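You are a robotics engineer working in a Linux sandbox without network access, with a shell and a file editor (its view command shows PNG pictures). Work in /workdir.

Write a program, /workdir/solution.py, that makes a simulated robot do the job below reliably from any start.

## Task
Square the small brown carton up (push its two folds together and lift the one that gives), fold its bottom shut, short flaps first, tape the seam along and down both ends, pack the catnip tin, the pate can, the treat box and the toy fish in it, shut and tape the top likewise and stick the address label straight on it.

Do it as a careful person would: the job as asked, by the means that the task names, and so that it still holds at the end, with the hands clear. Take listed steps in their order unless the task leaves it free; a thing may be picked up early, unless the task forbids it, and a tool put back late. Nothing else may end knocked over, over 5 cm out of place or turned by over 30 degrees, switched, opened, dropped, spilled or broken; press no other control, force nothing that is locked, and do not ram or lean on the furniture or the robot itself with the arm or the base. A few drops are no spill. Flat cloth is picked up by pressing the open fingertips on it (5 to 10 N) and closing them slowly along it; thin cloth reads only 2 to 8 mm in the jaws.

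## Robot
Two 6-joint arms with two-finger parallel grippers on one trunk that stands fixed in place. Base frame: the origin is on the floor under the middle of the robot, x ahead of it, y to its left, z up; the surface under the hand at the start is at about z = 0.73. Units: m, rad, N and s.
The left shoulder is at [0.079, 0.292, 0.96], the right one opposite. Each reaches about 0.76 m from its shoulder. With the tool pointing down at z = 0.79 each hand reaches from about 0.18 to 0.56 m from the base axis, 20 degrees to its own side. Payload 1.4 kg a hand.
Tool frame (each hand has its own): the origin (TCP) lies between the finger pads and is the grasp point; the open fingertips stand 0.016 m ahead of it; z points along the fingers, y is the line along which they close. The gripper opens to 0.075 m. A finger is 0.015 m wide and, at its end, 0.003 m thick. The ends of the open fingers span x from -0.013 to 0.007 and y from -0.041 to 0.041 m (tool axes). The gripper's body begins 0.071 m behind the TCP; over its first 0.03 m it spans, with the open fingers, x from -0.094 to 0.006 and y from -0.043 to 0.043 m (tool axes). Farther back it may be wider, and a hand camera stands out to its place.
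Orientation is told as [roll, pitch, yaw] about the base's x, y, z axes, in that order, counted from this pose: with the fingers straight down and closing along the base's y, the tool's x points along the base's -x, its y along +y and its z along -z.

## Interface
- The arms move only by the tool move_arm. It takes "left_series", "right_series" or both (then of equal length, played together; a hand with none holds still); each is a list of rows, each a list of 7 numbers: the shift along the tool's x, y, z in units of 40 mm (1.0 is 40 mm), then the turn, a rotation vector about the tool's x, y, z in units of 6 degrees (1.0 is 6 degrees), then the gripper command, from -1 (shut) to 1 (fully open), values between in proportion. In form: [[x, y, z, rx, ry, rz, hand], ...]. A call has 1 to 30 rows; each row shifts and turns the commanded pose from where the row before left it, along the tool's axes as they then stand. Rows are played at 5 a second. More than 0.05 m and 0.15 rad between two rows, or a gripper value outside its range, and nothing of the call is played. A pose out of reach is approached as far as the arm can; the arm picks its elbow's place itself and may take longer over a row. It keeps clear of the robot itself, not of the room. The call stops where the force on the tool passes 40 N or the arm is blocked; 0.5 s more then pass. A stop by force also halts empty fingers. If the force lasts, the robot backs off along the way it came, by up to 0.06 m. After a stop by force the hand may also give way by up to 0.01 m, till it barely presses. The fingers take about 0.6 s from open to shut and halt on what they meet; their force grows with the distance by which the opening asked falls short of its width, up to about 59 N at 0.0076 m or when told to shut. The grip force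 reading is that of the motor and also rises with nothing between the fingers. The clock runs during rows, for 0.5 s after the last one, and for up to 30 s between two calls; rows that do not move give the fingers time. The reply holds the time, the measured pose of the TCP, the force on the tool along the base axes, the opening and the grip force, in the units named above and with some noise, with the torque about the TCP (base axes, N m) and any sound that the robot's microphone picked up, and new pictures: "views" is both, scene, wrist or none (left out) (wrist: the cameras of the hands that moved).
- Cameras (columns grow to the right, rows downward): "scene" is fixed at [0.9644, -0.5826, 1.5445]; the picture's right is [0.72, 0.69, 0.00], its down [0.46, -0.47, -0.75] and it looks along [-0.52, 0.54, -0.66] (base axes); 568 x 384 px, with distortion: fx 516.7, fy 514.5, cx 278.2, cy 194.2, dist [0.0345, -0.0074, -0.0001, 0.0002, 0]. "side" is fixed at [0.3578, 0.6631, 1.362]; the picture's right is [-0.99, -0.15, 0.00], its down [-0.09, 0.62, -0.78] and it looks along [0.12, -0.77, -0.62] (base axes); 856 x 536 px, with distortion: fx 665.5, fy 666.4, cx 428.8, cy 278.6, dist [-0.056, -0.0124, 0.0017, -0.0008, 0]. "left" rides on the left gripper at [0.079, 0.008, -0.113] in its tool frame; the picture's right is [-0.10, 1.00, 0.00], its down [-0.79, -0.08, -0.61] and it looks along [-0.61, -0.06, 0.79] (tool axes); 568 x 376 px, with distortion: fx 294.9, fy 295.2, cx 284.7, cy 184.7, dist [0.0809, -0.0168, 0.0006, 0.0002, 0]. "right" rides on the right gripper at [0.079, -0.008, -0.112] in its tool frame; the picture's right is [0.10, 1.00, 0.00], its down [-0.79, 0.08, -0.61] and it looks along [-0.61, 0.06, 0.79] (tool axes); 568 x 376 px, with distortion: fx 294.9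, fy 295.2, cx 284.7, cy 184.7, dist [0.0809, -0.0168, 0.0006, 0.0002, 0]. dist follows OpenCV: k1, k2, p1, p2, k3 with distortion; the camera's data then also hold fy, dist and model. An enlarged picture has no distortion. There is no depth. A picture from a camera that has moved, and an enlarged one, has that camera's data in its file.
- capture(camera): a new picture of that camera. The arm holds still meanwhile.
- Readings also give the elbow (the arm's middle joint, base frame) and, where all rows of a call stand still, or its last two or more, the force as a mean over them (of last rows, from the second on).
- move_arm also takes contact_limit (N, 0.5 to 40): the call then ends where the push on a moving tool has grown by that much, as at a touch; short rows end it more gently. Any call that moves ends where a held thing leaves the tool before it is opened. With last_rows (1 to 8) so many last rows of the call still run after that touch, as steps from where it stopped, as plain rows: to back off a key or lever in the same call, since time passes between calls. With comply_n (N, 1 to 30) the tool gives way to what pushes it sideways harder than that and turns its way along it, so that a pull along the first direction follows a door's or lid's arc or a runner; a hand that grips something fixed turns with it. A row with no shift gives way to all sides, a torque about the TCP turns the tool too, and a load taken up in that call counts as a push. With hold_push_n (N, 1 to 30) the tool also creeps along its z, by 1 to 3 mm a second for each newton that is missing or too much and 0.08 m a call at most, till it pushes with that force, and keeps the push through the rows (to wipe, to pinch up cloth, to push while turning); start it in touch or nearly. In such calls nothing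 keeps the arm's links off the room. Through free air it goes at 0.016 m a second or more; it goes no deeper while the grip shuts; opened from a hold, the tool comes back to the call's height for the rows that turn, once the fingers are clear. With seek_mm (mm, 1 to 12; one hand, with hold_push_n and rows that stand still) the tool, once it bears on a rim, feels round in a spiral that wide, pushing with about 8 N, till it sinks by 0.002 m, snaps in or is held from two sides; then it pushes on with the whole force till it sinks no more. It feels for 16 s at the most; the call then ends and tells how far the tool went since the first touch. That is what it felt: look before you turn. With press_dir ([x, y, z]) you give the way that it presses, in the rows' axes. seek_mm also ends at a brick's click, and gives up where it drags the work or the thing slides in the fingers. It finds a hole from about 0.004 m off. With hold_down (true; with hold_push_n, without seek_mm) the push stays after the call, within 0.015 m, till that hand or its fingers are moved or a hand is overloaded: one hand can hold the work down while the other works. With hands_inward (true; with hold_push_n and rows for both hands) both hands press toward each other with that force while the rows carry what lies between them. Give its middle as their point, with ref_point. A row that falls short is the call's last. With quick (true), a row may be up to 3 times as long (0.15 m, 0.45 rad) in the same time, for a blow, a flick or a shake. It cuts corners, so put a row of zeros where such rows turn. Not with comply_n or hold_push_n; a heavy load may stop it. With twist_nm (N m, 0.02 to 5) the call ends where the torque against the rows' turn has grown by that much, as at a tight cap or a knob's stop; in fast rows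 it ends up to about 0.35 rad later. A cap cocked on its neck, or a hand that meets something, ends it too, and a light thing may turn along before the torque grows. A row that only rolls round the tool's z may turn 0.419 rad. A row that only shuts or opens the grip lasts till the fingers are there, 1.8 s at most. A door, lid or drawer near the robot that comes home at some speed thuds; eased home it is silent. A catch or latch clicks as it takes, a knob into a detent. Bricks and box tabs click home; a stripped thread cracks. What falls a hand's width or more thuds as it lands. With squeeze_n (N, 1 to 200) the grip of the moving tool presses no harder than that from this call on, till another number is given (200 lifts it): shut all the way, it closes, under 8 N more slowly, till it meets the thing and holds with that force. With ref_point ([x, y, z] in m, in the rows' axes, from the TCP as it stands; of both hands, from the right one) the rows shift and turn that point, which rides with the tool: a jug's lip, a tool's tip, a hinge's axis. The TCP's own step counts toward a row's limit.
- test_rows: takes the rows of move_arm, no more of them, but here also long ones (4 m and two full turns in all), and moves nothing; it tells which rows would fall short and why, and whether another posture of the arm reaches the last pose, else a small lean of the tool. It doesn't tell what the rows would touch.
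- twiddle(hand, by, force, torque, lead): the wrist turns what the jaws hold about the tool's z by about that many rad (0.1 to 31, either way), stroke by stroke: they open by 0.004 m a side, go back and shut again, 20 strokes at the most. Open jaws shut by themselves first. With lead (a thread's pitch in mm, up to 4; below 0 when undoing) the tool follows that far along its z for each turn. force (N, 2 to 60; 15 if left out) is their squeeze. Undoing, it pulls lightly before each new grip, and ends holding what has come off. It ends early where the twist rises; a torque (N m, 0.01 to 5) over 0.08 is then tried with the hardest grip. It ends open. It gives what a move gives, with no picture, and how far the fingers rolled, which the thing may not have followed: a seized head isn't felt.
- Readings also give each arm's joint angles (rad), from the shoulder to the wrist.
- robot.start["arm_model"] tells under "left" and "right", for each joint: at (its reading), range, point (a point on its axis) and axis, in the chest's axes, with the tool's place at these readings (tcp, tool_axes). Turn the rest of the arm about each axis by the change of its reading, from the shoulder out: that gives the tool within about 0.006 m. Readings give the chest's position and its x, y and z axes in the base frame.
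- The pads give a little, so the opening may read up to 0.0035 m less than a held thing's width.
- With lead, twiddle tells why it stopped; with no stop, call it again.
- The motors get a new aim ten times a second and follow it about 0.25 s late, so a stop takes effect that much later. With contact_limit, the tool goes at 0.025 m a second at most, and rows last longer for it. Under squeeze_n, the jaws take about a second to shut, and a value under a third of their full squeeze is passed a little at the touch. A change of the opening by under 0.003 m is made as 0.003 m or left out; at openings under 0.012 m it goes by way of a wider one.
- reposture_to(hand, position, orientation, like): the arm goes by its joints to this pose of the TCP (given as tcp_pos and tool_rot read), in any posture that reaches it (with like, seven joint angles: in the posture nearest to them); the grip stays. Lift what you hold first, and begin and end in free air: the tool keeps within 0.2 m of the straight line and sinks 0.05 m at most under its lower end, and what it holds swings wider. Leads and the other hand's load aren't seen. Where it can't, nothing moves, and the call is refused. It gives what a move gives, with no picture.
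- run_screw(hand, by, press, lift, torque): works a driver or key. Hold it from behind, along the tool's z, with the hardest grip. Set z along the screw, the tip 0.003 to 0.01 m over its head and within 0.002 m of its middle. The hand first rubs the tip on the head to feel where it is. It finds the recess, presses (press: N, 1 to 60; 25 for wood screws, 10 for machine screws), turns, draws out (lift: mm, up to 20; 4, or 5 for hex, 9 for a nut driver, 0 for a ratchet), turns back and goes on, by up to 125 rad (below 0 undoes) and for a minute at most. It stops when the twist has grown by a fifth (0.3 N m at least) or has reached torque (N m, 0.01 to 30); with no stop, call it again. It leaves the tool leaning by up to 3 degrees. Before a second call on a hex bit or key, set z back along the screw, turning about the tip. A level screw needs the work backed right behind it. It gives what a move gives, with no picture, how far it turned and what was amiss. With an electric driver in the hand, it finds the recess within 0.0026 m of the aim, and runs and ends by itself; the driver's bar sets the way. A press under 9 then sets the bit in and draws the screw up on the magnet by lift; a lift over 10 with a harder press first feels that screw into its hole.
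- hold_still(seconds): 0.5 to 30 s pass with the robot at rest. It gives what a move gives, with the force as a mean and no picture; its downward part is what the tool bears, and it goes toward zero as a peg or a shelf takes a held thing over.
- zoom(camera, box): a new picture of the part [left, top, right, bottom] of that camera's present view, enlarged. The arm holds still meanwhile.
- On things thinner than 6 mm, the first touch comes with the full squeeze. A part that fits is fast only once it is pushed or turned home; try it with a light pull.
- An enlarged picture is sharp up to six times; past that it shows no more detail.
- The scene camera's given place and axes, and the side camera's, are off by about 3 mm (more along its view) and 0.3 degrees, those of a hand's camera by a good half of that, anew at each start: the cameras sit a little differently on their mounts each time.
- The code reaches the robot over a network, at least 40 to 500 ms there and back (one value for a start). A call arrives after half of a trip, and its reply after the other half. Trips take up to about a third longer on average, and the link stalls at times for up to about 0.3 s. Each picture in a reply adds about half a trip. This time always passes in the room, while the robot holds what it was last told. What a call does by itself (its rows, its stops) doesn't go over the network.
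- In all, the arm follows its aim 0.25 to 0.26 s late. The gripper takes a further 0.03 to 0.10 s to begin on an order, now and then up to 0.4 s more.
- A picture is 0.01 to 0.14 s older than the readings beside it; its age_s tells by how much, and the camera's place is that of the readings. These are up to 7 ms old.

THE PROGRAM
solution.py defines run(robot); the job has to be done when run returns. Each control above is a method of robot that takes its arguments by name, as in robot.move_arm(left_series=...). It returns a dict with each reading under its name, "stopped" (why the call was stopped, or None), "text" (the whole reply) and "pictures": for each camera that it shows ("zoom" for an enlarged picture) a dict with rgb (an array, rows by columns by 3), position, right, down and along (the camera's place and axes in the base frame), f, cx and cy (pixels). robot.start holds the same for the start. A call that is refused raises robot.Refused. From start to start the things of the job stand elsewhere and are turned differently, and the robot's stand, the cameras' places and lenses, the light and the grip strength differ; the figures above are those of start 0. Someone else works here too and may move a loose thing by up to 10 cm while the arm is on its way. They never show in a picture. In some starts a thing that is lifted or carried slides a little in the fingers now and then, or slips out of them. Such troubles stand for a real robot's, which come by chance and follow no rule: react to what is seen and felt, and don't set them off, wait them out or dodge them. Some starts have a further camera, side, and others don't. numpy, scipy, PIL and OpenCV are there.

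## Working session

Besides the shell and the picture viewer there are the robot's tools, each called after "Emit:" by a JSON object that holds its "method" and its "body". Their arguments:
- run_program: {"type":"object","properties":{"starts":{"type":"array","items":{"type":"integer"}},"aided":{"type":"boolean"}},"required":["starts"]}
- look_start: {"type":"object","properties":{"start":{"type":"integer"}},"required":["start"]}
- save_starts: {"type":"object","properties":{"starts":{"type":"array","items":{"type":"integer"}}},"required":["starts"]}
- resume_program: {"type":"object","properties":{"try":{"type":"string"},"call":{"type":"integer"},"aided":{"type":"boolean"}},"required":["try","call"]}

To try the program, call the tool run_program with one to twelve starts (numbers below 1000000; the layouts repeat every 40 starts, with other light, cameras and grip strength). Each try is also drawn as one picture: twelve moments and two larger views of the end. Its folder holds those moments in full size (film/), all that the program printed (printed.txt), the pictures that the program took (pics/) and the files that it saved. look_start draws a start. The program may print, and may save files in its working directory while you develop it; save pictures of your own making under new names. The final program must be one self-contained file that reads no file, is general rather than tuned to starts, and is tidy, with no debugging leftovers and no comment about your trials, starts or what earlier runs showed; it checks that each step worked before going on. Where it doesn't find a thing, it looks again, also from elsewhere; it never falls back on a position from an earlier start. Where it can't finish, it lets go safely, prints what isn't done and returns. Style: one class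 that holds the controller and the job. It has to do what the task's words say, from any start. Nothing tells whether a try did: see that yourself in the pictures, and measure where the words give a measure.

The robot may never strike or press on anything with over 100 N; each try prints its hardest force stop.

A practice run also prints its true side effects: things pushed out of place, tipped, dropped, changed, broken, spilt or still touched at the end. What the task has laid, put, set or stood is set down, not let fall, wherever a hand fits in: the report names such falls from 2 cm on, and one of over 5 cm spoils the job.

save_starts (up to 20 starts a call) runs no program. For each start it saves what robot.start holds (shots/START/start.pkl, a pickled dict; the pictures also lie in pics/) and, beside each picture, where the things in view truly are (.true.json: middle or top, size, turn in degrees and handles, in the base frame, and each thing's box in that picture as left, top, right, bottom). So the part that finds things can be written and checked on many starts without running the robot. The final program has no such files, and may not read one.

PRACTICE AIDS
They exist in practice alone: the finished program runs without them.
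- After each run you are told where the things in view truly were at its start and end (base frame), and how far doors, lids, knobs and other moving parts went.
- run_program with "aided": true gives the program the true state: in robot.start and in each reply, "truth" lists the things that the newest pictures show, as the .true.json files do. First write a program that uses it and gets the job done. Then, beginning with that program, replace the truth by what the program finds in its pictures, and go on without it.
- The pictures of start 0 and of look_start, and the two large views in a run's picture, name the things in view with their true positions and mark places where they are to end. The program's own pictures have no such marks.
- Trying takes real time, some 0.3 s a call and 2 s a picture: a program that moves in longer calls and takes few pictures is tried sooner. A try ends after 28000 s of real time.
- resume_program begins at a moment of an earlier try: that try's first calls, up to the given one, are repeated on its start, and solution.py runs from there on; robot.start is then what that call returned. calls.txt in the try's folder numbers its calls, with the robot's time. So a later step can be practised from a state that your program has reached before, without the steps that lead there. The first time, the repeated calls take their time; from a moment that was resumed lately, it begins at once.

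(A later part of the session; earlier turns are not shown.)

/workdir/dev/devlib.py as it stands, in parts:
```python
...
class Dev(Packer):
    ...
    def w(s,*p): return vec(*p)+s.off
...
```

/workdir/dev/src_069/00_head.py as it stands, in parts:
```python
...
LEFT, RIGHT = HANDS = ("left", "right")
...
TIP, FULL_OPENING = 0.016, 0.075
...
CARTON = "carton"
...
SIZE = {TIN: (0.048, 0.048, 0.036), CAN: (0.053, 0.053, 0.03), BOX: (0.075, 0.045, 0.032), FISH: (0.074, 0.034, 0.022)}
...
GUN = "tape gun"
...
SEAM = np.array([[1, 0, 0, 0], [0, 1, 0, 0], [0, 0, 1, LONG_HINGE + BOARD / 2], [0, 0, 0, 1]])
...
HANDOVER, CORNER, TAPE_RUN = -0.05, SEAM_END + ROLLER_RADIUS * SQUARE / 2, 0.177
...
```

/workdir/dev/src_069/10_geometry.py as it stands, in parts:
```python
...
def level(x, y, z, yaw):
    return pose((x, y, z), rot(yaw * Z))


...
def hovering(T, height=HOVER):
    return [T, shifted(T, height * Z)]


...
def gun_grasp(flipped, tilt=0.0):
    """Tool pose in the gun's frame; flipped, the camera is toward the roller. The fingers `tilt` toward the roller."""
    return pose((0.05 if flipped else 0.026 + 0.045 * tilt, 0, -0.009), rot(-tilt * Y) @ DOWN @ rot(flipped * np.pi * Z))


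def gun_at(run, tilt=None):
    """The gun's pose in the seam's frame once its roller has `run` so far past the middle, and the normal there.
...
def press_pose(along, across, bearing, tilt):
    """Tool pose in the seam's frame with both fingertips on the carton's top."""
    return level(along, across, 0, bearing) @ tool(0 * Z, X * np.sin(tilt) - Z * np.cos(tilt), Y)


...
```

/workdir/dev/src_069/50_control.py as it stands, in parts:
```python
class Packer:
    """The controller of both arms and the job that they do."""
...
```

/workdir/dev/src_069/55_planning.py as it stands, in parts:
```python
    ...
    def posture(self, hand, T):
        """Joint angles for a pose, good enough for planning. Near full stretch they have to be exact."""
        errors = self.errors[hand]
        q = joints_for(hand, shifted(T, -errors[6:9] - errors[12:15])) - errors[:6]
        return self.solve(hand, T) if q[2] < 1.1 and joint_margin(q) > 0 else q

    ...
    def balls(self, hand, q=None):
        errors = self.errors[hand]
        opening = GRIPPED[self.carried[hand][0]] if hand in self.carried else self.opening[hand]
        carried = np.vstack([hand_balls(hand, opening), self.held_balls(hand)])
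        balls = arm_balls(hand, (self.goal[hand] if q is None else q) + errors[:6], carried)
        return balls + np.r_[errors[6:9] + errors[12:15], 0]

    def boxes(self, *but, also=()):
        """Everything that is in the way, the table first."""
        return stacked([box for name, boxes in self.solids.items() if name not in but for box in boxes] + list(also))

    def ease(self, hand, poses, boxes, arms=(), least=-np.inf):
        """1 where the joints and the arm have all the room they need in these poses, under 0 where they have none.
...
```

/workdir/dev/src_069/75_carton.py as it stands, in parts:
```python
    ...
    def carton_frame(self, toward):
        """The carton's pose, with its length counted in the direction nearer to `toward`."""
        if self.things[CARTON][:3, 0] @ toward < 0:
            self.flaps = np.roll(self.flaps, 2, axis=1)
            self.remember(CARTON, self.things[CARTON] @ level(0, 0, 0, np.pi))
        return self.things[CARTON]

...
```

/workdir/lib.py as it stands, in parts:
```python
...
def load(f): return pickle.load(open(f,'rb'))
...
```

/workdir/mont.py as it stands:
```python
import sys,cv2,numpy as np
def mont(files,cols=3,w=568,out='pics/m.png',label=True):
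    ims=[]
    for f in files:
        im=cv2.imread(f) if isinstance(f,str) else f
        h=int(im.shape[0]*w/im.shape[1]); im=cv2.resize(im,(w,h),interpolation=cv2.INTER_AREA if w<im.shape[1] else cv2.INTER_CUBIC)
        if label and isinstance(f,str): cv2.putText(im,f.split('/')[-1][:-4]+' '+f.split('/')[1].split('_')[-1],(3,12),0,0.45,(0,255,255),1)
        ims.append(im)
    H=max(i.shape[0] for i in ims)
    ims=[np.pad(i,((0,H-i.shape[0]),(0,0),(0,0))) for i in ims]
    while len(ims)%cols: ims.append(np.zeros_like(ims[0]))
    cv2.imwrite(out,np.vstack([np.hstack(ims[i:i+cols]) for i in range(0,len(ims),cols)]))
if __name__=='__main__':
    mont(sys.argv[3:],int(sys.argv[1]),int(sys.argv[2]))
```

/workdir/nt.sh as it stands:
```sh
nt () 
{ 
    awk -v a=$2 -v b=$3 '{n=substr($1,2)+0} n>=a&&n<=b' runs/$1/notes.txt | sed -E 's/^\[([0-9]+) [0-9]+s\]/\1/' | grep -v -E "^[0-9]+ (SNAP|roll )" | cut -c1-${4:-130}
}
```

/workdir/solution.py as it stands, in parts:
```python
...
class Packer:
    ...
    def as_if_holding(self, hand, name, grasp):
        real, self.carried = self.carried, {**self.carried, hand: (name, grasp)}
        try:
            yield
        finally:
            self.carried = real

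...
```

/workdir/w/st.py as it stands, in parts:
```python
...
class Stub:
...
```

```bash
cd /workdir && sed -n 88,240p src/70_goods.py; . ./nt.sh; nt 069_start61 520 572 170; d=runs/069_start61; python3 mont.py 3 600 $d/s05[34]*trouble* $d/*end*.jpg
```

```text
            (0, -0.2, 0.2, -0.4, -0.55, -0.7, -0.8, -0.88), grasp_yaws(name), enough=0.88)
        self.note("pick", name, hand, round(ease, 2), [askew, lean, tilt, yaw])  #dev
        if ease < 0.1:
            return self.rake(name)
        grasp, aligned = grasp_on(name, yaw + askew, tilt, lean), grasp_on(name, yaw, tilt)
        edge = min(-0.31, self.side - 0.75)
        spots = sorted(itertools.product(np.arange(self.front + 0.05, 0.65, 0.03), np.arange(-0.7, 0.3, 0.03)),
                       key=lambda spot: np.hypot(spot[0] - 0.34, spot[1] + 0.45) + 2 * max(0, spot[1] - edge))
        others = self.boxes("table", name)

        def rate_place(least, spot, turn):
            place = level(*spot, MAT, yaw_of(T) + turn)
            room = min(ball_gaps(placed(place, outline(*SIZE[name][:2], 0.005)), others).min() / 0.04 - 0.4,
                       1 if spot[1] < edge else 0.2)
            room = room if room <= least else min(room, self.ease(hand, hovering(place @ aligned), boxes, least=least))
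            return room if room <= max(least, 0.3) else min(room, max(self.packing_grasp(name, place)[0], 0.3))

        room, (spot, turn) = self.best(rate_place, spots, (0, -0.5, 0.5, -1, 1, -1.5, 1.5), enough=0.55)
        self.note("pick", "spot", round(room, 2), vec(*spot), turn)  #dev
        require(room > 0, f"there is no free place for the {name}")
        self.pick_up(hand, name, grasp)
        self.carried[hand] = name, aligned
        self.put_down(hand, level(*spot, MAT, yaw_of(T) + turn))

    def lay_flat(self, name):
        """Grip one of the goods that has come to stand on edge, and lean it over till it sinks onto its face."""
        ((T, half),), boxes = self.solids[name], self.boxes(name)
        foot, thickness = np.r_[T[:2, 3], MAT], 2 * half[2]
        self.opening = dict.fromkeys(HANDS, thickness + 0.028)

        def plan(first, skew, side, flip):
            over = side * T[:3, 2]
            axis, edge = np.cross(Z, over), foot + half[2] * over
            grasp = tool(2 * T[:3, 3] - foot - 0.026 * Z, skew * axis - Z, flip * over)
            way = [pose(edge, rot(angle * axis)) @ pose(-edge) @ grasp for angle in np.linspace(first, 0.9, 4)]
            return [way[0] @ pose(-0.055 * Z), *way, way[-1] @ pose(-0.045 * Z)]

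        ease, (*picks, hand) = self.best(lambda least, *p: self.ease(p[-1], plan(*p[:-1]), boxes, least=least),
                                         (0, 0.25), (0, 0.4, -0.4, 0.9, -0.9), (1, -1), (1, -1), (RIGHT, LEFT), enough=0.5)
        self.note("pick", "lay flat", round(ease, 2), picks, hand)  #dev
        if ease <= 0:
            return self.rake(name)
        above, *way, clear = plan(*picks)
        self.park(OTHER[hand])
        self.reach(hand, above)
        self.move(0.04, **{hand: way[0]})
        self.grip(SOFT_SQUEEZE, **{hand: 0.0})
        self.snap("edge", foot, .3, ("scene",))  #dev
        self.move(0.05, **{hand: way})
        self.grip(**{hand: thickness + 0.015})
        self.snap("leant", foot, .3, ("scene",))  #dev
        self.move(0.03, **{hand: [clear, shifted(clear, 0.02 * Z)]})
        self.find(name, foot)

    def rake(self, name):
        """Draw a thing that cannot be gripped nearer, with the fingertips over its far edge."""
        T = self.solids[name][0][0]
        hand = LEFT if T[1, 3] > 0 else RIGHT
        self.opening[hand] = 0.0
        outward = np.arctan2(T[1, 3] - 0.3 * SIGN[hand], T[0, 3] - 0.06)
        top = apply(T, -0.018 * (name == BOX) * np.sign(T[:3, 0] @ heading(outward)) * X) + (T[2, 3] - MAT - 0.008) * Z

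        def plan(beyond, tilt, roll):
            on = level(*top, outward) @ tool(beyond * X, X * np.sin(tilt) - Z * np.cos(tilt), Y) @ level(0, 0, 0, roll)
            return [shifted(on, 0.03 * Z), on, shifted(on, -0.1 * heading(outward))]

        above, on, drawn = plan(*self.pick(hand, plan, (0.045, 0.035, 0.028, 0.02, 0.01, 0), (0.6, 0.8, 0.9, 1.0, 1.1),
                                           (0, 0.75, -0.75), but=(name,), enough=0.15))
        self.park(OTHER[hand])
        self.reach(hand, above)
        self.push[hand] = -3 * Z, TIP * Z
        self.move(0.04, **{hand: on})
        self.move(0.04, **{hand: drawn})
        self.push.clear()
        self.move(**{hand: shifted(drawn, HOVER * Z)})
        self.remember(name, shifted(self.things[name], -0.08 * heading(outward)))
        self.find(name, self.things[name][:3, 3])

    def clear_mat(self):
        for name in sorted(SIZE, key=lambda name: np.linalg.norm(self.things[name][:2, 3] - (0.06, -0.3))):
            self.achieve(lambda: self.is_aside(name), lambda: self.set_aside(name), park=False)

    def way_out(self, T, slide):
        """Poses of the right hand that lead up out of the carton from T, each nudged to where it has most room."""
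        boxes, scale = self.boxes("table"), vec(1, 1, 0, 8, 8, 8)

        def nudged(T, x):
            return pose(T[:3, 3] + (x * scale)[:3], rot((x * scale)[3:]) @ T[:3, :3])

        def misfit(x, T):
            q = self.posture(RIGHT, nudged(T, x))
            room = np.r_[ball_gaps(self.balls(RIGHT, q), boxes).min(0), joint_margins(q) / 8]
            return np.r_[np.maximum(1 - room / EASY_GAP, 0) ** 2, 20 * x]

        way = [T, shifted(T, 0.003 * Z - slide), shifted(T, 0.02 * Z - slide)]
        while way[-1][2, 3] < MAT + 0.235:
            T = shifted(way[-1], 0.02 * Z)
            way.append(nudged(T, least_squares(misfit, np.zeros(6), args=(T,), x_scale=0.005, max_nfev=12).x))
        self.note("pick", "way", [round(self.ease(RIGHT, [T], self.boxes(*SIZE)), 2) for T in way])  #dev
        return way

    def packing_ease(self, K, least):
        return self.ease(RIGHT, [T for name in STOWAGE for T in hovering(K @ stowed(name)[1])], self.boxes(CARTON, *SIZE), least=least)

    def heap_at(self, name, place):
        """The height of whatever has fallen onto a thing's place in the carton."""
        footprint = placed(place, outline(*np.multiply(SIZE[name][:2], 0.65), 0.008))
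        tops = [box_corners(self.solids[other])[..., 2].max() for other in SIZE
                if other != name and ball_gaps(footprint, stacked(self.solids[other])).min() < 0]
        return max(tops, default=place[2, 3]) - place[2, 3]

    def stow(self, name):
        """Set one of the goods down on its place in the carton."""
        self.bring_carton(self.packing_ease, *PACKING_PLACE)
        ease, grasp = self.packing_grasp(name, self.things[name])
        if ease < 0.1:
            return self.set_aside(name)
        self.pick_up(RIGHT, name, grasp)
        K = self.things[CARTON]
        self.see_carton()
        require(apart(K, self.things[CARTON])[0] < 0.02, "the carton is not where it was")
        place, target = (self.things[CARTON] @ T for T in stowed(name))
        place, target = (shifted(T, self.heap_at(name, place) * Z) for T in (place, target))
        way = self.way_out(target, STOWAGE[name][2] * K[:3, 0])
        self.reach(RIGHT, way[-1])
        self.check_hold(RIGHT)
        for stretch in (way[:7:-1], way[7:3:-1], way[3::-1]):
            self.settle(RIGHT, within=0.0025, tries=2)
            self.move(0.06, right=stretch)
            self.err("stow", RIGHT)  #dev
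            require(np.linalg.norm(self.lag(RIGHT)) < 0.014, "the hand does not get into the carton")
        self.snap("in", K[:3, 3] + .1 * Z, .45, ("scene",))  #dev
        self.release(RIGHT, place, 0.01)
        self.move(0.08, right=way[1:])

    def is_packed(self, name):
        return all(abs(apply(inverse(self.things[CARTON]), self.things[name][:3, 3])) < (LENGTH / 2, WIDTH / 2, 0.06))

    def spread_flaps(self):
        def spreading_ease(K, least):
            return 1.3 * min(self.straddling_plan(K, hand, pair, SPREADING, least / 1.3)[0] for hand in HANDS)

        pair = SHORT if self.flaps[0, SHORT::2].max() > -0.3 else LONG
        self.bring_carton(spreading_ease, *PACKING_PLACE)
        self.spread_pair(pair)

    def pack(self):
        """Bend the flaps outward, so that the hand fits in, and set the goods down inside."""
        self.achieve(lambda: self.see_carton() and self.flaps[0].max() < -0.3, self.spread_flaps)
        for name in STOWAGE:
            self.achieve(lambda: self.is_packed(name), lambda: self.stow(name))
525 see carton 0.73 [ 0.411 -0.019  0.784] yaw -51 up 1 shear 90 [-34. -31. -32. -32.]
525 pick place 1.0 False [ 0.4  -0.02] -0.9 now 0.84
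528 see pate can 0.03 [ 0.367 -0.378] 0 
530 stance 0.7
530 stance 0.3
530 see pate can 0.7 [ 0.361 -0.439] 0 
530 TROUBLE the pate can is not where it was require < pick_up < stow < achieve
534 see carton 0.73 [ 0.41  -0.019  0.784] yaw -51 up 1 shear 90 [-34. -31. -31. -32.]
534 pick place 1.0 False [ 0.4  -0.02] -0.9 now 0.84
536 see pate can 0.74 [ 0.364 -0.441] 0 
542 pick way [-0.08, -0.08, 0.15, 0.65, 0.78, 0.84, 1, 1, 1, 1, 1, 1]
543 TEXT heard: thud | stopped in row 18 (right hand): the held thing left the tool; the commanded pose is now the measured one
544 TROUBLE the pate can is not in the hand check_hold < send < send < travel < reach < stow < achieve
550 stance 0.18
550 stance 0.27
550 see pate can 0.25 [ 0.65  -0.263] 27 EDGE
552 stance 0.27
552 stance 0.3
552 see pate can 0.28 [0.441 0.029] -179 EDGE
555 stance 0.15
555 stance 0.41
555 see pate can 0.39 [ 0.584 -0.174] 128 EDGE
558 stance 0.35
558 stance 0.36
558 see pate can 0.35 [ 0.301 -0.269] 0 
560 stance 0.36
560 stance 0.35
560 see pate can 0.36 [ 0.301 -0.269] 0 
562 stance 0.13
562 stance 0.1
562 see pate can 0.13 [ 0.745 -0.531] 90 
564 stance 0.34
564 stance 0.27
564 see pate can 0.34 [0.29  0.151] 90 
567 stance 0.48
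567 stance 0.45
567 see pate can 0.48 [0.379 0.324] 90 
571 see carton 0.74 [ 0.41  -0.019  0.784] yaw -52 up 1 shear 90 [-34. -32. -31. -32.]
571 pick place 1.0 False [ 0.4  -0.02] -0.9 now 0.85
571 pick pate can left -0.0 [0, 0, -0.2, 5.93]
571 pick left -0.74 [0.04, 0.6, 0]
571 TROUBLE the left arm has no room for its next move require < pick < rake < set_aside < stow < achieve
572 pick place 1.0 False [ 0.4  -0.02] -0.9 now 0.85
572 pick pate can left -0.0 [0, 0, -0.2, 5.93]
572 pick left -0.74 [0.04, 0.6, 0]
572 TROUBLE the left arm has no room for its next move require < pick < rake < set_aside < stow < achieve
```

View /workdir/pics/m.png

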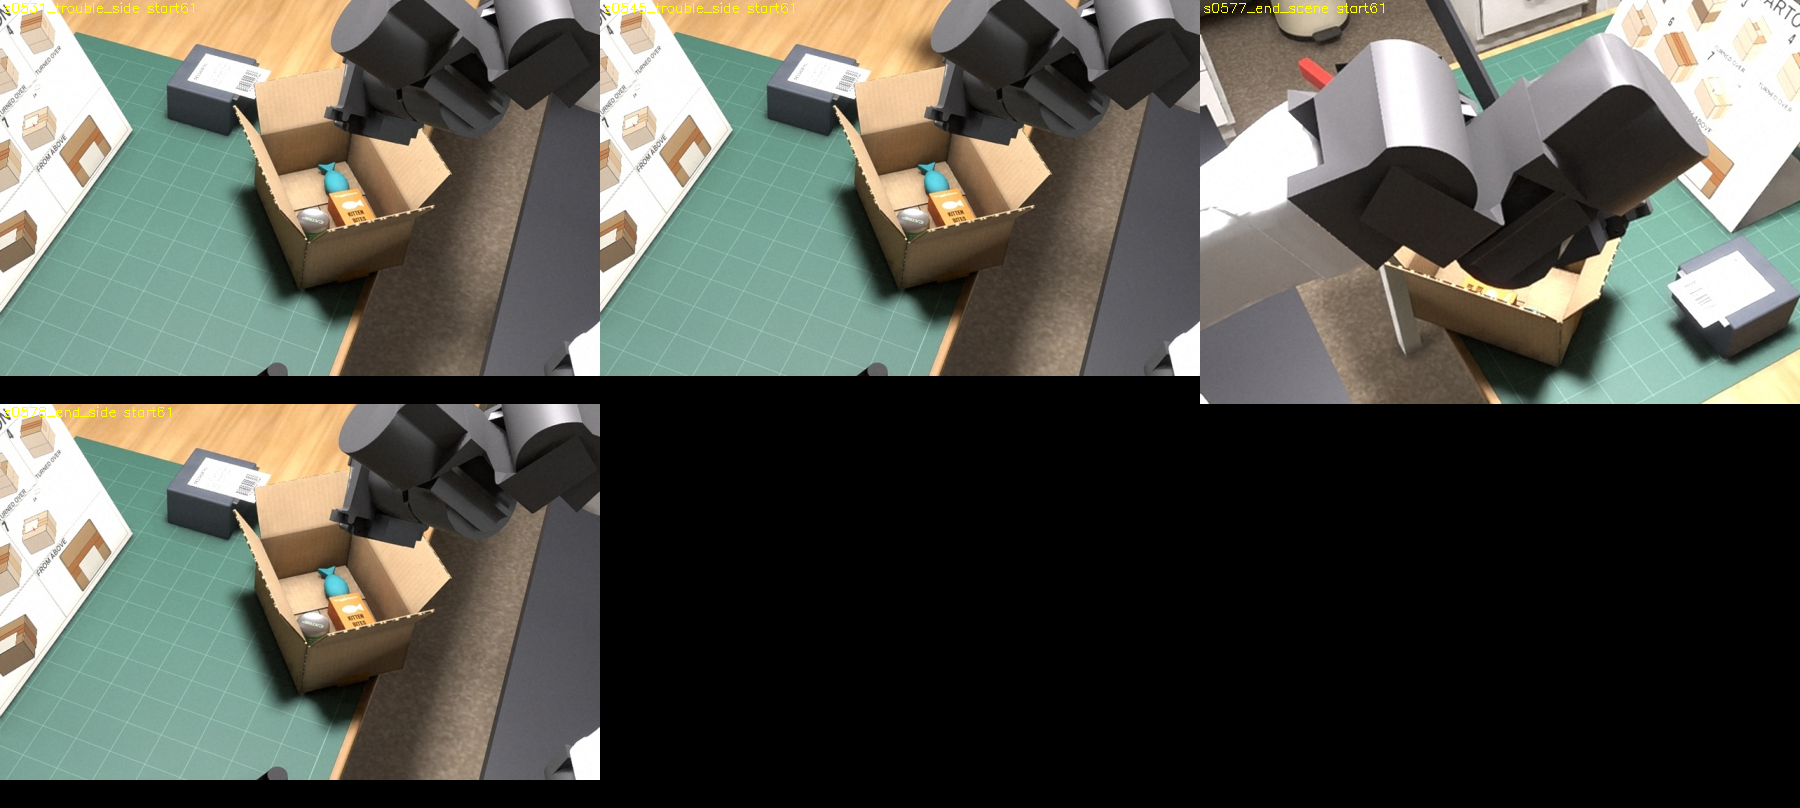

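```bash
cd /workdir && cat w/n3.py; ./r w/n3.py 2>&1 | tail -40
```

```text
import sys,glob,pickle,re
from lib import *
for d in sorted(glob.glob('runs/0[6-9]*_start*')):
    try: N=open(d+'/notes.txt').read().split('\n')
    except: continue
    L=None
    for i,l in enumerate(N):
        if 'TROUBLE' in l and 'not in the hand' in l:
            L=L or pickle.load(open(d+'/log.pkl','rb')); n=int(l[1:].split()[0])
            e=[e for e in L if e['n']<=n and e['r'].get('stopped')]
            e=e[-1] if e and e[-1]['n']>n-4 else [e for e in L if e['n']<=n][-1]
            h=e['moved'][0] if e['moved'] else 'right'
            see=[re.sub(r'\s+',' ',x.split('] ',1)[1]) for x in N[i:i+14] if ' see ' in x and 'carton' not in x][:2]
            print(d[5:],n,l.split('TROUBLE the ')[1].split(' is')[0],'stow' if 'stow' in l else 'aside',np.round(e['r'][h+'_tcp_pos'],2),see)
062_start26 96 toy fish aside [ 0.44 -0.17  0.78] ['see toy fish 0.69 [ 0.434 -0.184] -176', 'see toy fish 0.33 [ 0.447 -0.187] 179']
062_start26 113 toy fish aside [ 0.42 -0.18  0.77] ['see toy fish 0.71 [ 0.433 -0.184] -175', 'see toy fish 0.35 [ 0.437 -0.186] -169']
062_start26 129 toy fish aside [ 0.42 -0.18  0.77] ['see toy fish 0.71 [ 0.433 -0.184] -176', 'see toy fish 0.38 [ 0.435 -0.185] -170']
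062_start26 144 toy fish aside [ 0.42 -0.18  0.77] ['see toy fish 0.7 [ 0.433 -0.183] -175', 'see toy fish 0.37 [ 0.436 -0.185] -170']
062_start26 158 toy fish aside [ 0.43 -0.18  0.78] ['see toy fish 0.7 [ 0.433 -0.185] -174', 'see toy fish 0.35 [ 0.434 -0.186] -172']
062_start26 172 toy fish aside [ 0.43 -0.18  0.78] ['see toy fish 0.7 [ 0.434 -0.185] -173']
062_start6 96 treat box aside [ 0.57 -0.1   0.79] ['see treat box 0.48 [ 0.575 -0.112] 90', 'see treat box 0.55 [ 0.575 -0.112] 90']
063_start22 53 catnip tin aside [ 0.35 -0.45  0.79] ['see catnip tin 0.25 [ 0.211 -0.529] 0', 'see catnip tin 0.62 [ 0.328 -0.26 ] 0']
063_start22 82 pate can aside [ 0.34 -0.25  0.79] ['see pate can 0.54 [ 0.349 -0.259] 0', 'see pate can 0.67 [ 0.352 -0.261] 0']
063_start26 53 catnip tin aside [ 0.26 -0.11  0.79] ['see catnip tin 0.67 [ 0.252 -0.119] 0', 'see catnip tin 0.71 [ 0.252 -0.117] 0']
064_start10 71 pate can aside [ 0.43 -0.44  0.79] ['see pate can 0.69 [ 0.445 -0.301] 0', 'see catnip tin 0.75 [ 0.398 -0.116] 0']
064_start13 429 toy fish stow [ 0.58 -0.42  0.8 ] ['see toy fish 0.77 [ 0.561 -0.415] 64', 'see toy fish 0.77 [ 0.559 -0.414] 66']
064_start22 559 pate can stow [ 0.44 -0.49  0.92] ['see pate can 0.68 [ 0.478 -0.606] 0', 'see pate can 0.78 [ 0.482 -0.606] 0']
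065_start25 479 treat box stow [ 0.51 -0.24  1.03] ['see treat box 0.56 [ 0.536 -0.284] 40', 'see treat box 0.75 [ 0.535 -0.285] 40']
065_start41 480 toy fish stow [ 0.52 -0.3   0.97] ['see toy fish 0.79 [ 0.568 -0.392] -56', 'see toy fish 0.55 [ 0.568 -0.393] -61']
067_start14 418 treat box stow [ 0.52 -0.39  0.92] ['see treat box 0.76 [ 0.482 -0.456] 75', 'see treat box 0.65 [ 0.483 -0.456] 75']
067_start14 438 treat box stow [ 0.46 -0.12  0.98] ['see treat box 0.64 [ 0.519 -0.178] -59', 'see treat box 0.0 [ 0.493 -0.169] -83']
067_start19 443 treat box stow [0.35 0.23 1.28] ['see treat box 0.58 [ 0.429 -0.486] 72', 'see treat box 0.73 [ 0.429 -0.488] 71']
067_start19 502 pate can stow [0.36 0.23 1.28] ['see pate can 0.73 [ 0.346 -0.465] 0', 'see pate can 0.73 [ 0.347 -0.467] 0']
067_start9 492 pate can stow [ 0.41 -0.36  0.83] ['see pate can 0.28 [ 0.501 -0.402] 0', 'see pate can 0.26 [ 0.498 -0.398] 0']
069_start30 460 treat box stow [ 0.34 -0.56  0.79] ['see treat box 0.61 [ 0.396 -0.57 ] -11 ', 'see treat box 0.61 [ 0.392 -0.574] -11 ']
069_start32 581 catnip tin stow [ 0.35 -0.36  0.79] ['see catnip tin 0.64 [ 0.408 -0.396] 90 ', 'see catnip tin 0.69 [ 0.408 -0.397] 90 ']
069_start37 489 catnip tin stow [ 0.34 -0.36  0.79] ['see catnip tin 0.68 [ 0.342 -0.373] 0 ', 'see catnip tin 0.73 [ 0.343 -0.374] 0 ']
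069_start60 475 toy fish stow [ 0.46 -0.36  0.9 ] ['see toy fish 0.76 [ 0.465 -0.396] -152 ', 'see toy fish 0.71 [ 0.465 -0.398] -151 ']
069_start60 509 toy fish stow [ 0.26 -0.47  0.79] ['see toy fish 0.71 [ 0.227 -0.545] 117 ', 'see toy fish 0.78 [ 0.227 -0.546] 119 ']
069_start60 806 tape gun aside [0.34 0.45 0.82] ['see tape gun 0.68 [0.271 0.482] -50 ', 'see tape gun 0.6 [0.273 0.484] -51 ']
069_start61 544 pate can stow [ 0.54 -0.34  0.96] ['see pate can 0.25 [ 0.65 -0.263] 27 EDGE', 'see pate can 0.28 [0.441 0.029] -179 EDGE']
069_start79 505 catnip tin stow [ 0.54 -0.46  0.94] ['see catnip tin 0.62 [ 0.594 -0.608] 90 ', 'see catnip tin 0.63 [ 0.594 -0.61 ] 90 ']
069_start79 785 tape gun aside [0.47 0.39 0.94] ['see tape gun 0.78 [0.533 0.473] -117 ']
```

```bash
cd /workdir && cat > /tmp/a.py <<'E'
from w.st import *
for run,ck in (('069_start79',12),('069_start28',7),('069_start38',12)):
  s=Packer.__new__(Packer); s.__dict__.update(load('runs/%s/ck_%d.pkl'%(run,ck))); s.note=lambda *a:print(*a); s.robot=Stub()
  K0=s.carton_frame(X)
  for yaw in (.28,.4,.55):
    K=level(.4,.04,K0[2,3],yaw); seam=K@SEAM; boxes=s.boxes(CARTON,GUN,*SIZE); grasp=gun_grasp(True)
    poses=[seam@gun_at(r)[0]@grasp for r in (-TAPE_RUN,-CORNER,HANDOVER)]
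    with s.as_if_holding(LEFT,GUN,grasp): arms=[s.balls(LEFT,s.posture(LEFT,T)) for T in poses]
    s.opening[RIGHT]=FULL_OPENING
    for al,t in ((.055,.95),(.075,.95),(.055,1.1),(.075,1.1)):
        print(run,yaw,al,t,['%.2f/%.2f'%(s.ease(RIGHT,hovering(seam@press_pose(al,0,b,t),.02),boxes,arms),s.ease(RIGHT,hovering(seam@press_pose(al,0,b,t),.02),boxes)) for b in (.5,.65,.8,.96,1.1,1.22)])
E
./r /tmp/a.py; grep -n "def gap_between" -A12 src/15_bodies.py
```

```text
069_start79 0.28 0.055 0.95 ['-0.49/1.00', '0.17/1.00', '0.16/1.00', '0.42/1.00', '0.83/1.00', '1.00/1.00']
069_start79 0.28 0.075 0.95 ['-0.55/1.00', '0.05/1.00', '0.64/1.00', '1.00/1.00', '1.00/1.00', '1.00/1.00']
069_start79 0.28 0.055 1.1 ['-0.33/1.00', '-0.08/1.00', '0.02/1.00', '0.32/1.00', '0.69/1.00', '1.00/1.00']
069_start79 0.28 0.075 1.1 ['-0.41/1.00', '0.38/1.00', '0.91/1.00', '1.00/1.00', '1.00/1.00', '0.74/0.74']
069_start79 0.4 0.055 0.95 ['-0.86/1.00', '-0.19/1.00', '0.16/1.00', '0.42/1.00', '0.83/1.00', '1.00/1.00']
069_start79 0.4 0.075 0.95 ['-0.90/1.00', '-0.33/1.00', '0.27/1.00', '0.72/1.00', '1.00/1.00', '1.00/1.00']
069_start79 0.4 0.055 1.1 ['-0.74/1.00', '-0.08/1.00', '0.02/1.00', '0.32/1.00', '0.69/1.00', '0.75/0.75']
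069_start79 0.4 0.075 1.1 ['-0.85/1.00', '-0.06/1.00', '0.58/1.00', '1.00/1.00', '0.70/0.70', '-0.07/-0.07']
069_start79 0.55 0.055 0.95 ['-1.38/1.00', '-0.63/1.00', '-0.19/1.00', '0.34/1.00', '0.72/1.00', '1.00/1.00']
069_start79 0.55 0.075 0.95 ['-1.34/1.00', '-0.79/1.00', '-0.18/1.00', '0.32/1.00', '0.91/1.00', '1.00/1.00']
069_start79 0.55 0.055 1.1 ['-1.28/1.00', '-0.62/1.00', '0.02/1.00', '0.32/1.00', '0.54/0.54', '-0.19/-0.19']
069_start79 0.55 0.075 1.1 ['-1.39/1.00', '-0.57/1.00', '0.11/1.00', '0.65/0.65', '-0.18/-0.18', '-0.24/-0.24']
069_start28 0.28 0.055 0.95 ['-0.55/1.00', '0.11/1.00', '0.16/1.00', '0.42/1.00', '0.83/1.00', '1.00/1.00']
069_start28 0.28 0.075 0.95 ['-0.60/1.00', '-0.01/1.00', '0.59/1.00', '1.00/1.00', '1.00/1.00', '1.00/1.00']
069_start28 0.28 0.055 1.1 ['-0.38/1.00', '-0.08/1.00', '0.02/1.00', '0.32/1.00', '0.69/1.00', '1.00/1.00']
069_start28 0.28 0.075 1.1 ['-0.47/1.00', '0.32/1.00', '0.91/1.00', '1.00/1.00', '1.00/1.00', '1.00/1.00']
069_start28 0.4 0.055 0.95 ['-0.92/1.00', '-0.23/1.00', '0.16/1.00', '0.42/1.00', '0.83/1.00', '1.00/1.00']
069_start28 0.4 0.075 0.95 ['-0.95/1.00', '-0.38/1.00', '0.22/1.00', '0.67/1.00', '1.00/1.00', '1.00/1.00']
069_start28 0.4 0.055 1.1 ['-0.80/1.00', '-0.14/1.00', '0.02/1.00', '0.32/1.00', '0.69/1.00', '1.00/1.00']
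069_start28 0.4 0.075 1.1 ['-0.91/1.00', '-0.12/1.00', '0.53/1.00', '1.00/1.00', '1.00/1.00', '1.00/1.00']
069_start28 0.55 0.055 0.95 ['-1.44/1.00', '-0.68/1.00', '-0.24/1.00', '0.29/1.00', '0.69/1.00', '0.99/1.00']
069_start28 0.55 0.075 0.95 ['-1.40/1.00', '-0.84/1.00', '-0.24/1.00', '0.28/1.00', '0.72/1.00', '1.00/1.00']
069_start28 0.55 0.055 1.1 ['-1.34/1.00', '-0.68/1.00', '0.02/1.00', '0.32/1.00', '0.69/1.00', '1.00/1.00']
069_start28 0.55 0.075 1.1 ['-1.45/1.00', '-0.63/1.00', '0.07/1.00', '0.79/1.00', '1.00/1.00', '1.00/1.00']
069_start38 0.28 0.055 0.95 ['-0.54/1.00', '0.12/1.00', '0.16/1.00', '0.42/1.00', '0.83/1.00', '1.00/1.00']
069_start38 0.28 0.075 0.95 ['-0.60/1.00', '0.00/1.00', '0.60/1.00', '1.00/1.00', '1.00/1.00', '1.00/1.00']
069_start38 0.28 0.055 1.1 ['-0.38/1.00', '-0.08/1.00', '0.02/1.00', '0.32/1.00', '0.69/0.86', '-0.00/-0.00']
069_start38 0.28 0.075 1.1 ['-0.47/1.00', '0.33/1.00', '0.91/1.00', '1.00/1.00', '0.03/0.03', '-0.24/-0.24']
069_start38 0.4 0.055 0.95 ['-0.92/1.00', '-0.23/1.00', '0.16/1.00', '0.42/1.00', '0.83/1.00', '1.00/1.00']
069_start38 0.4 0.075 0.95 ['-0.94/1.00', '-0.37/1.00', '0.23/1.00', '0.68/1.00', '1.00/1.00', '1.00/1.00']
069_start38 0.4 0.055 1.1 ['-0.80/1.00', '-0.13/1.00', '0.02/1.00', '0.32/1.00', '0.06/0.06', '-0.24/-0.24']
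069_start38 0.4 0.075 1.1 ['-0.91/1.00', '-0.11/1.00', '0.54/1.00', '0.26/0.26', '-0.24/-0.24', '-0.24/-0.24']
069_start38 0.55 0.055 0.95 ['-1.43/1.00', '-0.67/1.00', '-0.23/1.00', '0.30/1.00', '0.70/1.00', '1.00/1.00']
069_start38 0.55 0.075 0.95 ['-1.39/1.00', '-0.83/1.00', '-0.22/1.00', '0.29/1.00', '0.83/1.00', '1.00/1.00']
069_start38 0.55 0.055 1.1 ['-1.33/1.00', '-0.67/1.00', '0.02/1.00', '0.13/0.13', '-0.24/-0.24', '-0.24/-0.24']
069_start38 0.55 0.075 1.1 ['-1.44/1.00', '-0.62/1.00', '0.08/0.61', '-0.18/-0.18', '-0.17/-0.17', '-0.14/-0.14']
47:def gap_between(a, b):
48-    """The gap between two arms, less the berth that the robot itself keeps round their links."""
49-    radii = [balls[:, 3] + LINK_BERTH * (balls[:, 3] == LINK_RADIUS) for balls in (a, b)]
50-    return np.min(cdist(a[:, :3], b[:, :3]) - radii[0][:, None] - radii[1])
51-
52-
53-def carton_panels(K, shear, flaps):
54-    """The four walls, then the flaps of the end that is worked on, then the other flaps; long and short in turn.
55-
56-    K has x along the long walls and z toward the end that is worked on. A panel's y points out of the carton.
57-    """
58-    c, s = np.cos(shear), np.sin(shear)
59-    long = level(-WIDTH / 2 * c, -WIDTH / 2 * s - BOARD / 2, 0, np.pi), LENGTH / 2, LONG_HINGE
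```

```bash
cd /workdir && cat ed.py; grep -n "is_packed\|packed" src/*.py | cut -c1-150; sed -n 286,308p src/75_carton.py
```

```text
"""from ed import *: sub(file, old, new), cut(file, from_text, to_text, new)"""
import glob
def F(f): return f if '/' in f else glob.glob('/workdir/src/%s*.py'%f)[0]
def sub(f,a,b,all=False):
    f=F(f); s=open(f).read(); assert s.count(a)==1 or (all and a in s),(f,s.count(a),a); open(f,'w').write(s.replace(a,b))
def cut(f,a,b,new):
    f=F(f); s=open(f).read(); i=s.index(a); j=s.index(b,i+1) if b else len(s); open(f,'w').write(s[:i]+new+s[j:])
src/70_goods.py:223:    def is_packed(self, name):
src/70_goods.py:238:            self.achieve(lambda: self.is_packed(name), lambda: self.stow(name))
src/75_carton.py:14:        others = self.boxes("table", CARTON, *filter(self.is_packed, SIZE))
src/75_carton.py:289:        moved = [CARTON, *filter(self.is_packed, SIZE)]
src/75_carton.py:374:        packed = list(filter(self.is_packed, SIZE))
src/75_carton.py:391:        for name in [CARTON] + packed:
src/90_job.py:72:        print("The carton is packed, taped and labelled.")
    def slide_carton(self, target):
        """Clamp the lying or closed carton near the upper edges of two opposite walls and slide it to `target`."""
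        motion = target @ inverse(self.things[CARTON])
        moved = [CARTON, *filter(self.is_packed, SIZE)]

        def plan(hand, *style):
            wall, half = max(self.solids[CARTON][:4], key=lambda panel: SIGN[hand] * panel[0][1, 1])
            point, outward = apply(wall, wall[2, :3].round() * (half - 0.018)), unit(wall[:3, 1] * (1, 1, 0))
            poses = [pad_on(hand, point + out * outward + up * Z, SIGN[hand] * outward, *style, FULL_OPENING)
                     for out, up in ((0.017, 0.048), (0.013, 0), (0.002, 0))]
            return poses + [motion @ T for T in poses[::-1]]

        self.opening = dict.fromkeys(HANDS, FULL_OPENING)
        ways = {h: plan(h, *self.pick(h, lambda *p: plan(h, *p), (0.75, 0.85), (0.2, 0.5, 0, -0.2), but=moved, enough=0.5))
                for h in HANDS}
        self.clamp(ways)
        for name in moved:
            self.remember(name, motion @ self.things[name])
        self.move(0.05, **{h: way[3] for h, way in ways.items()})
        self.snap("slid", target[:3, 3] + .05 * Z, .7, ("scene",)); self.err("slid", *HANDS)  #dev
        self.push.clear()
        self.move(0.06, **{h: way[4:] for h, way in ways.items()})
```

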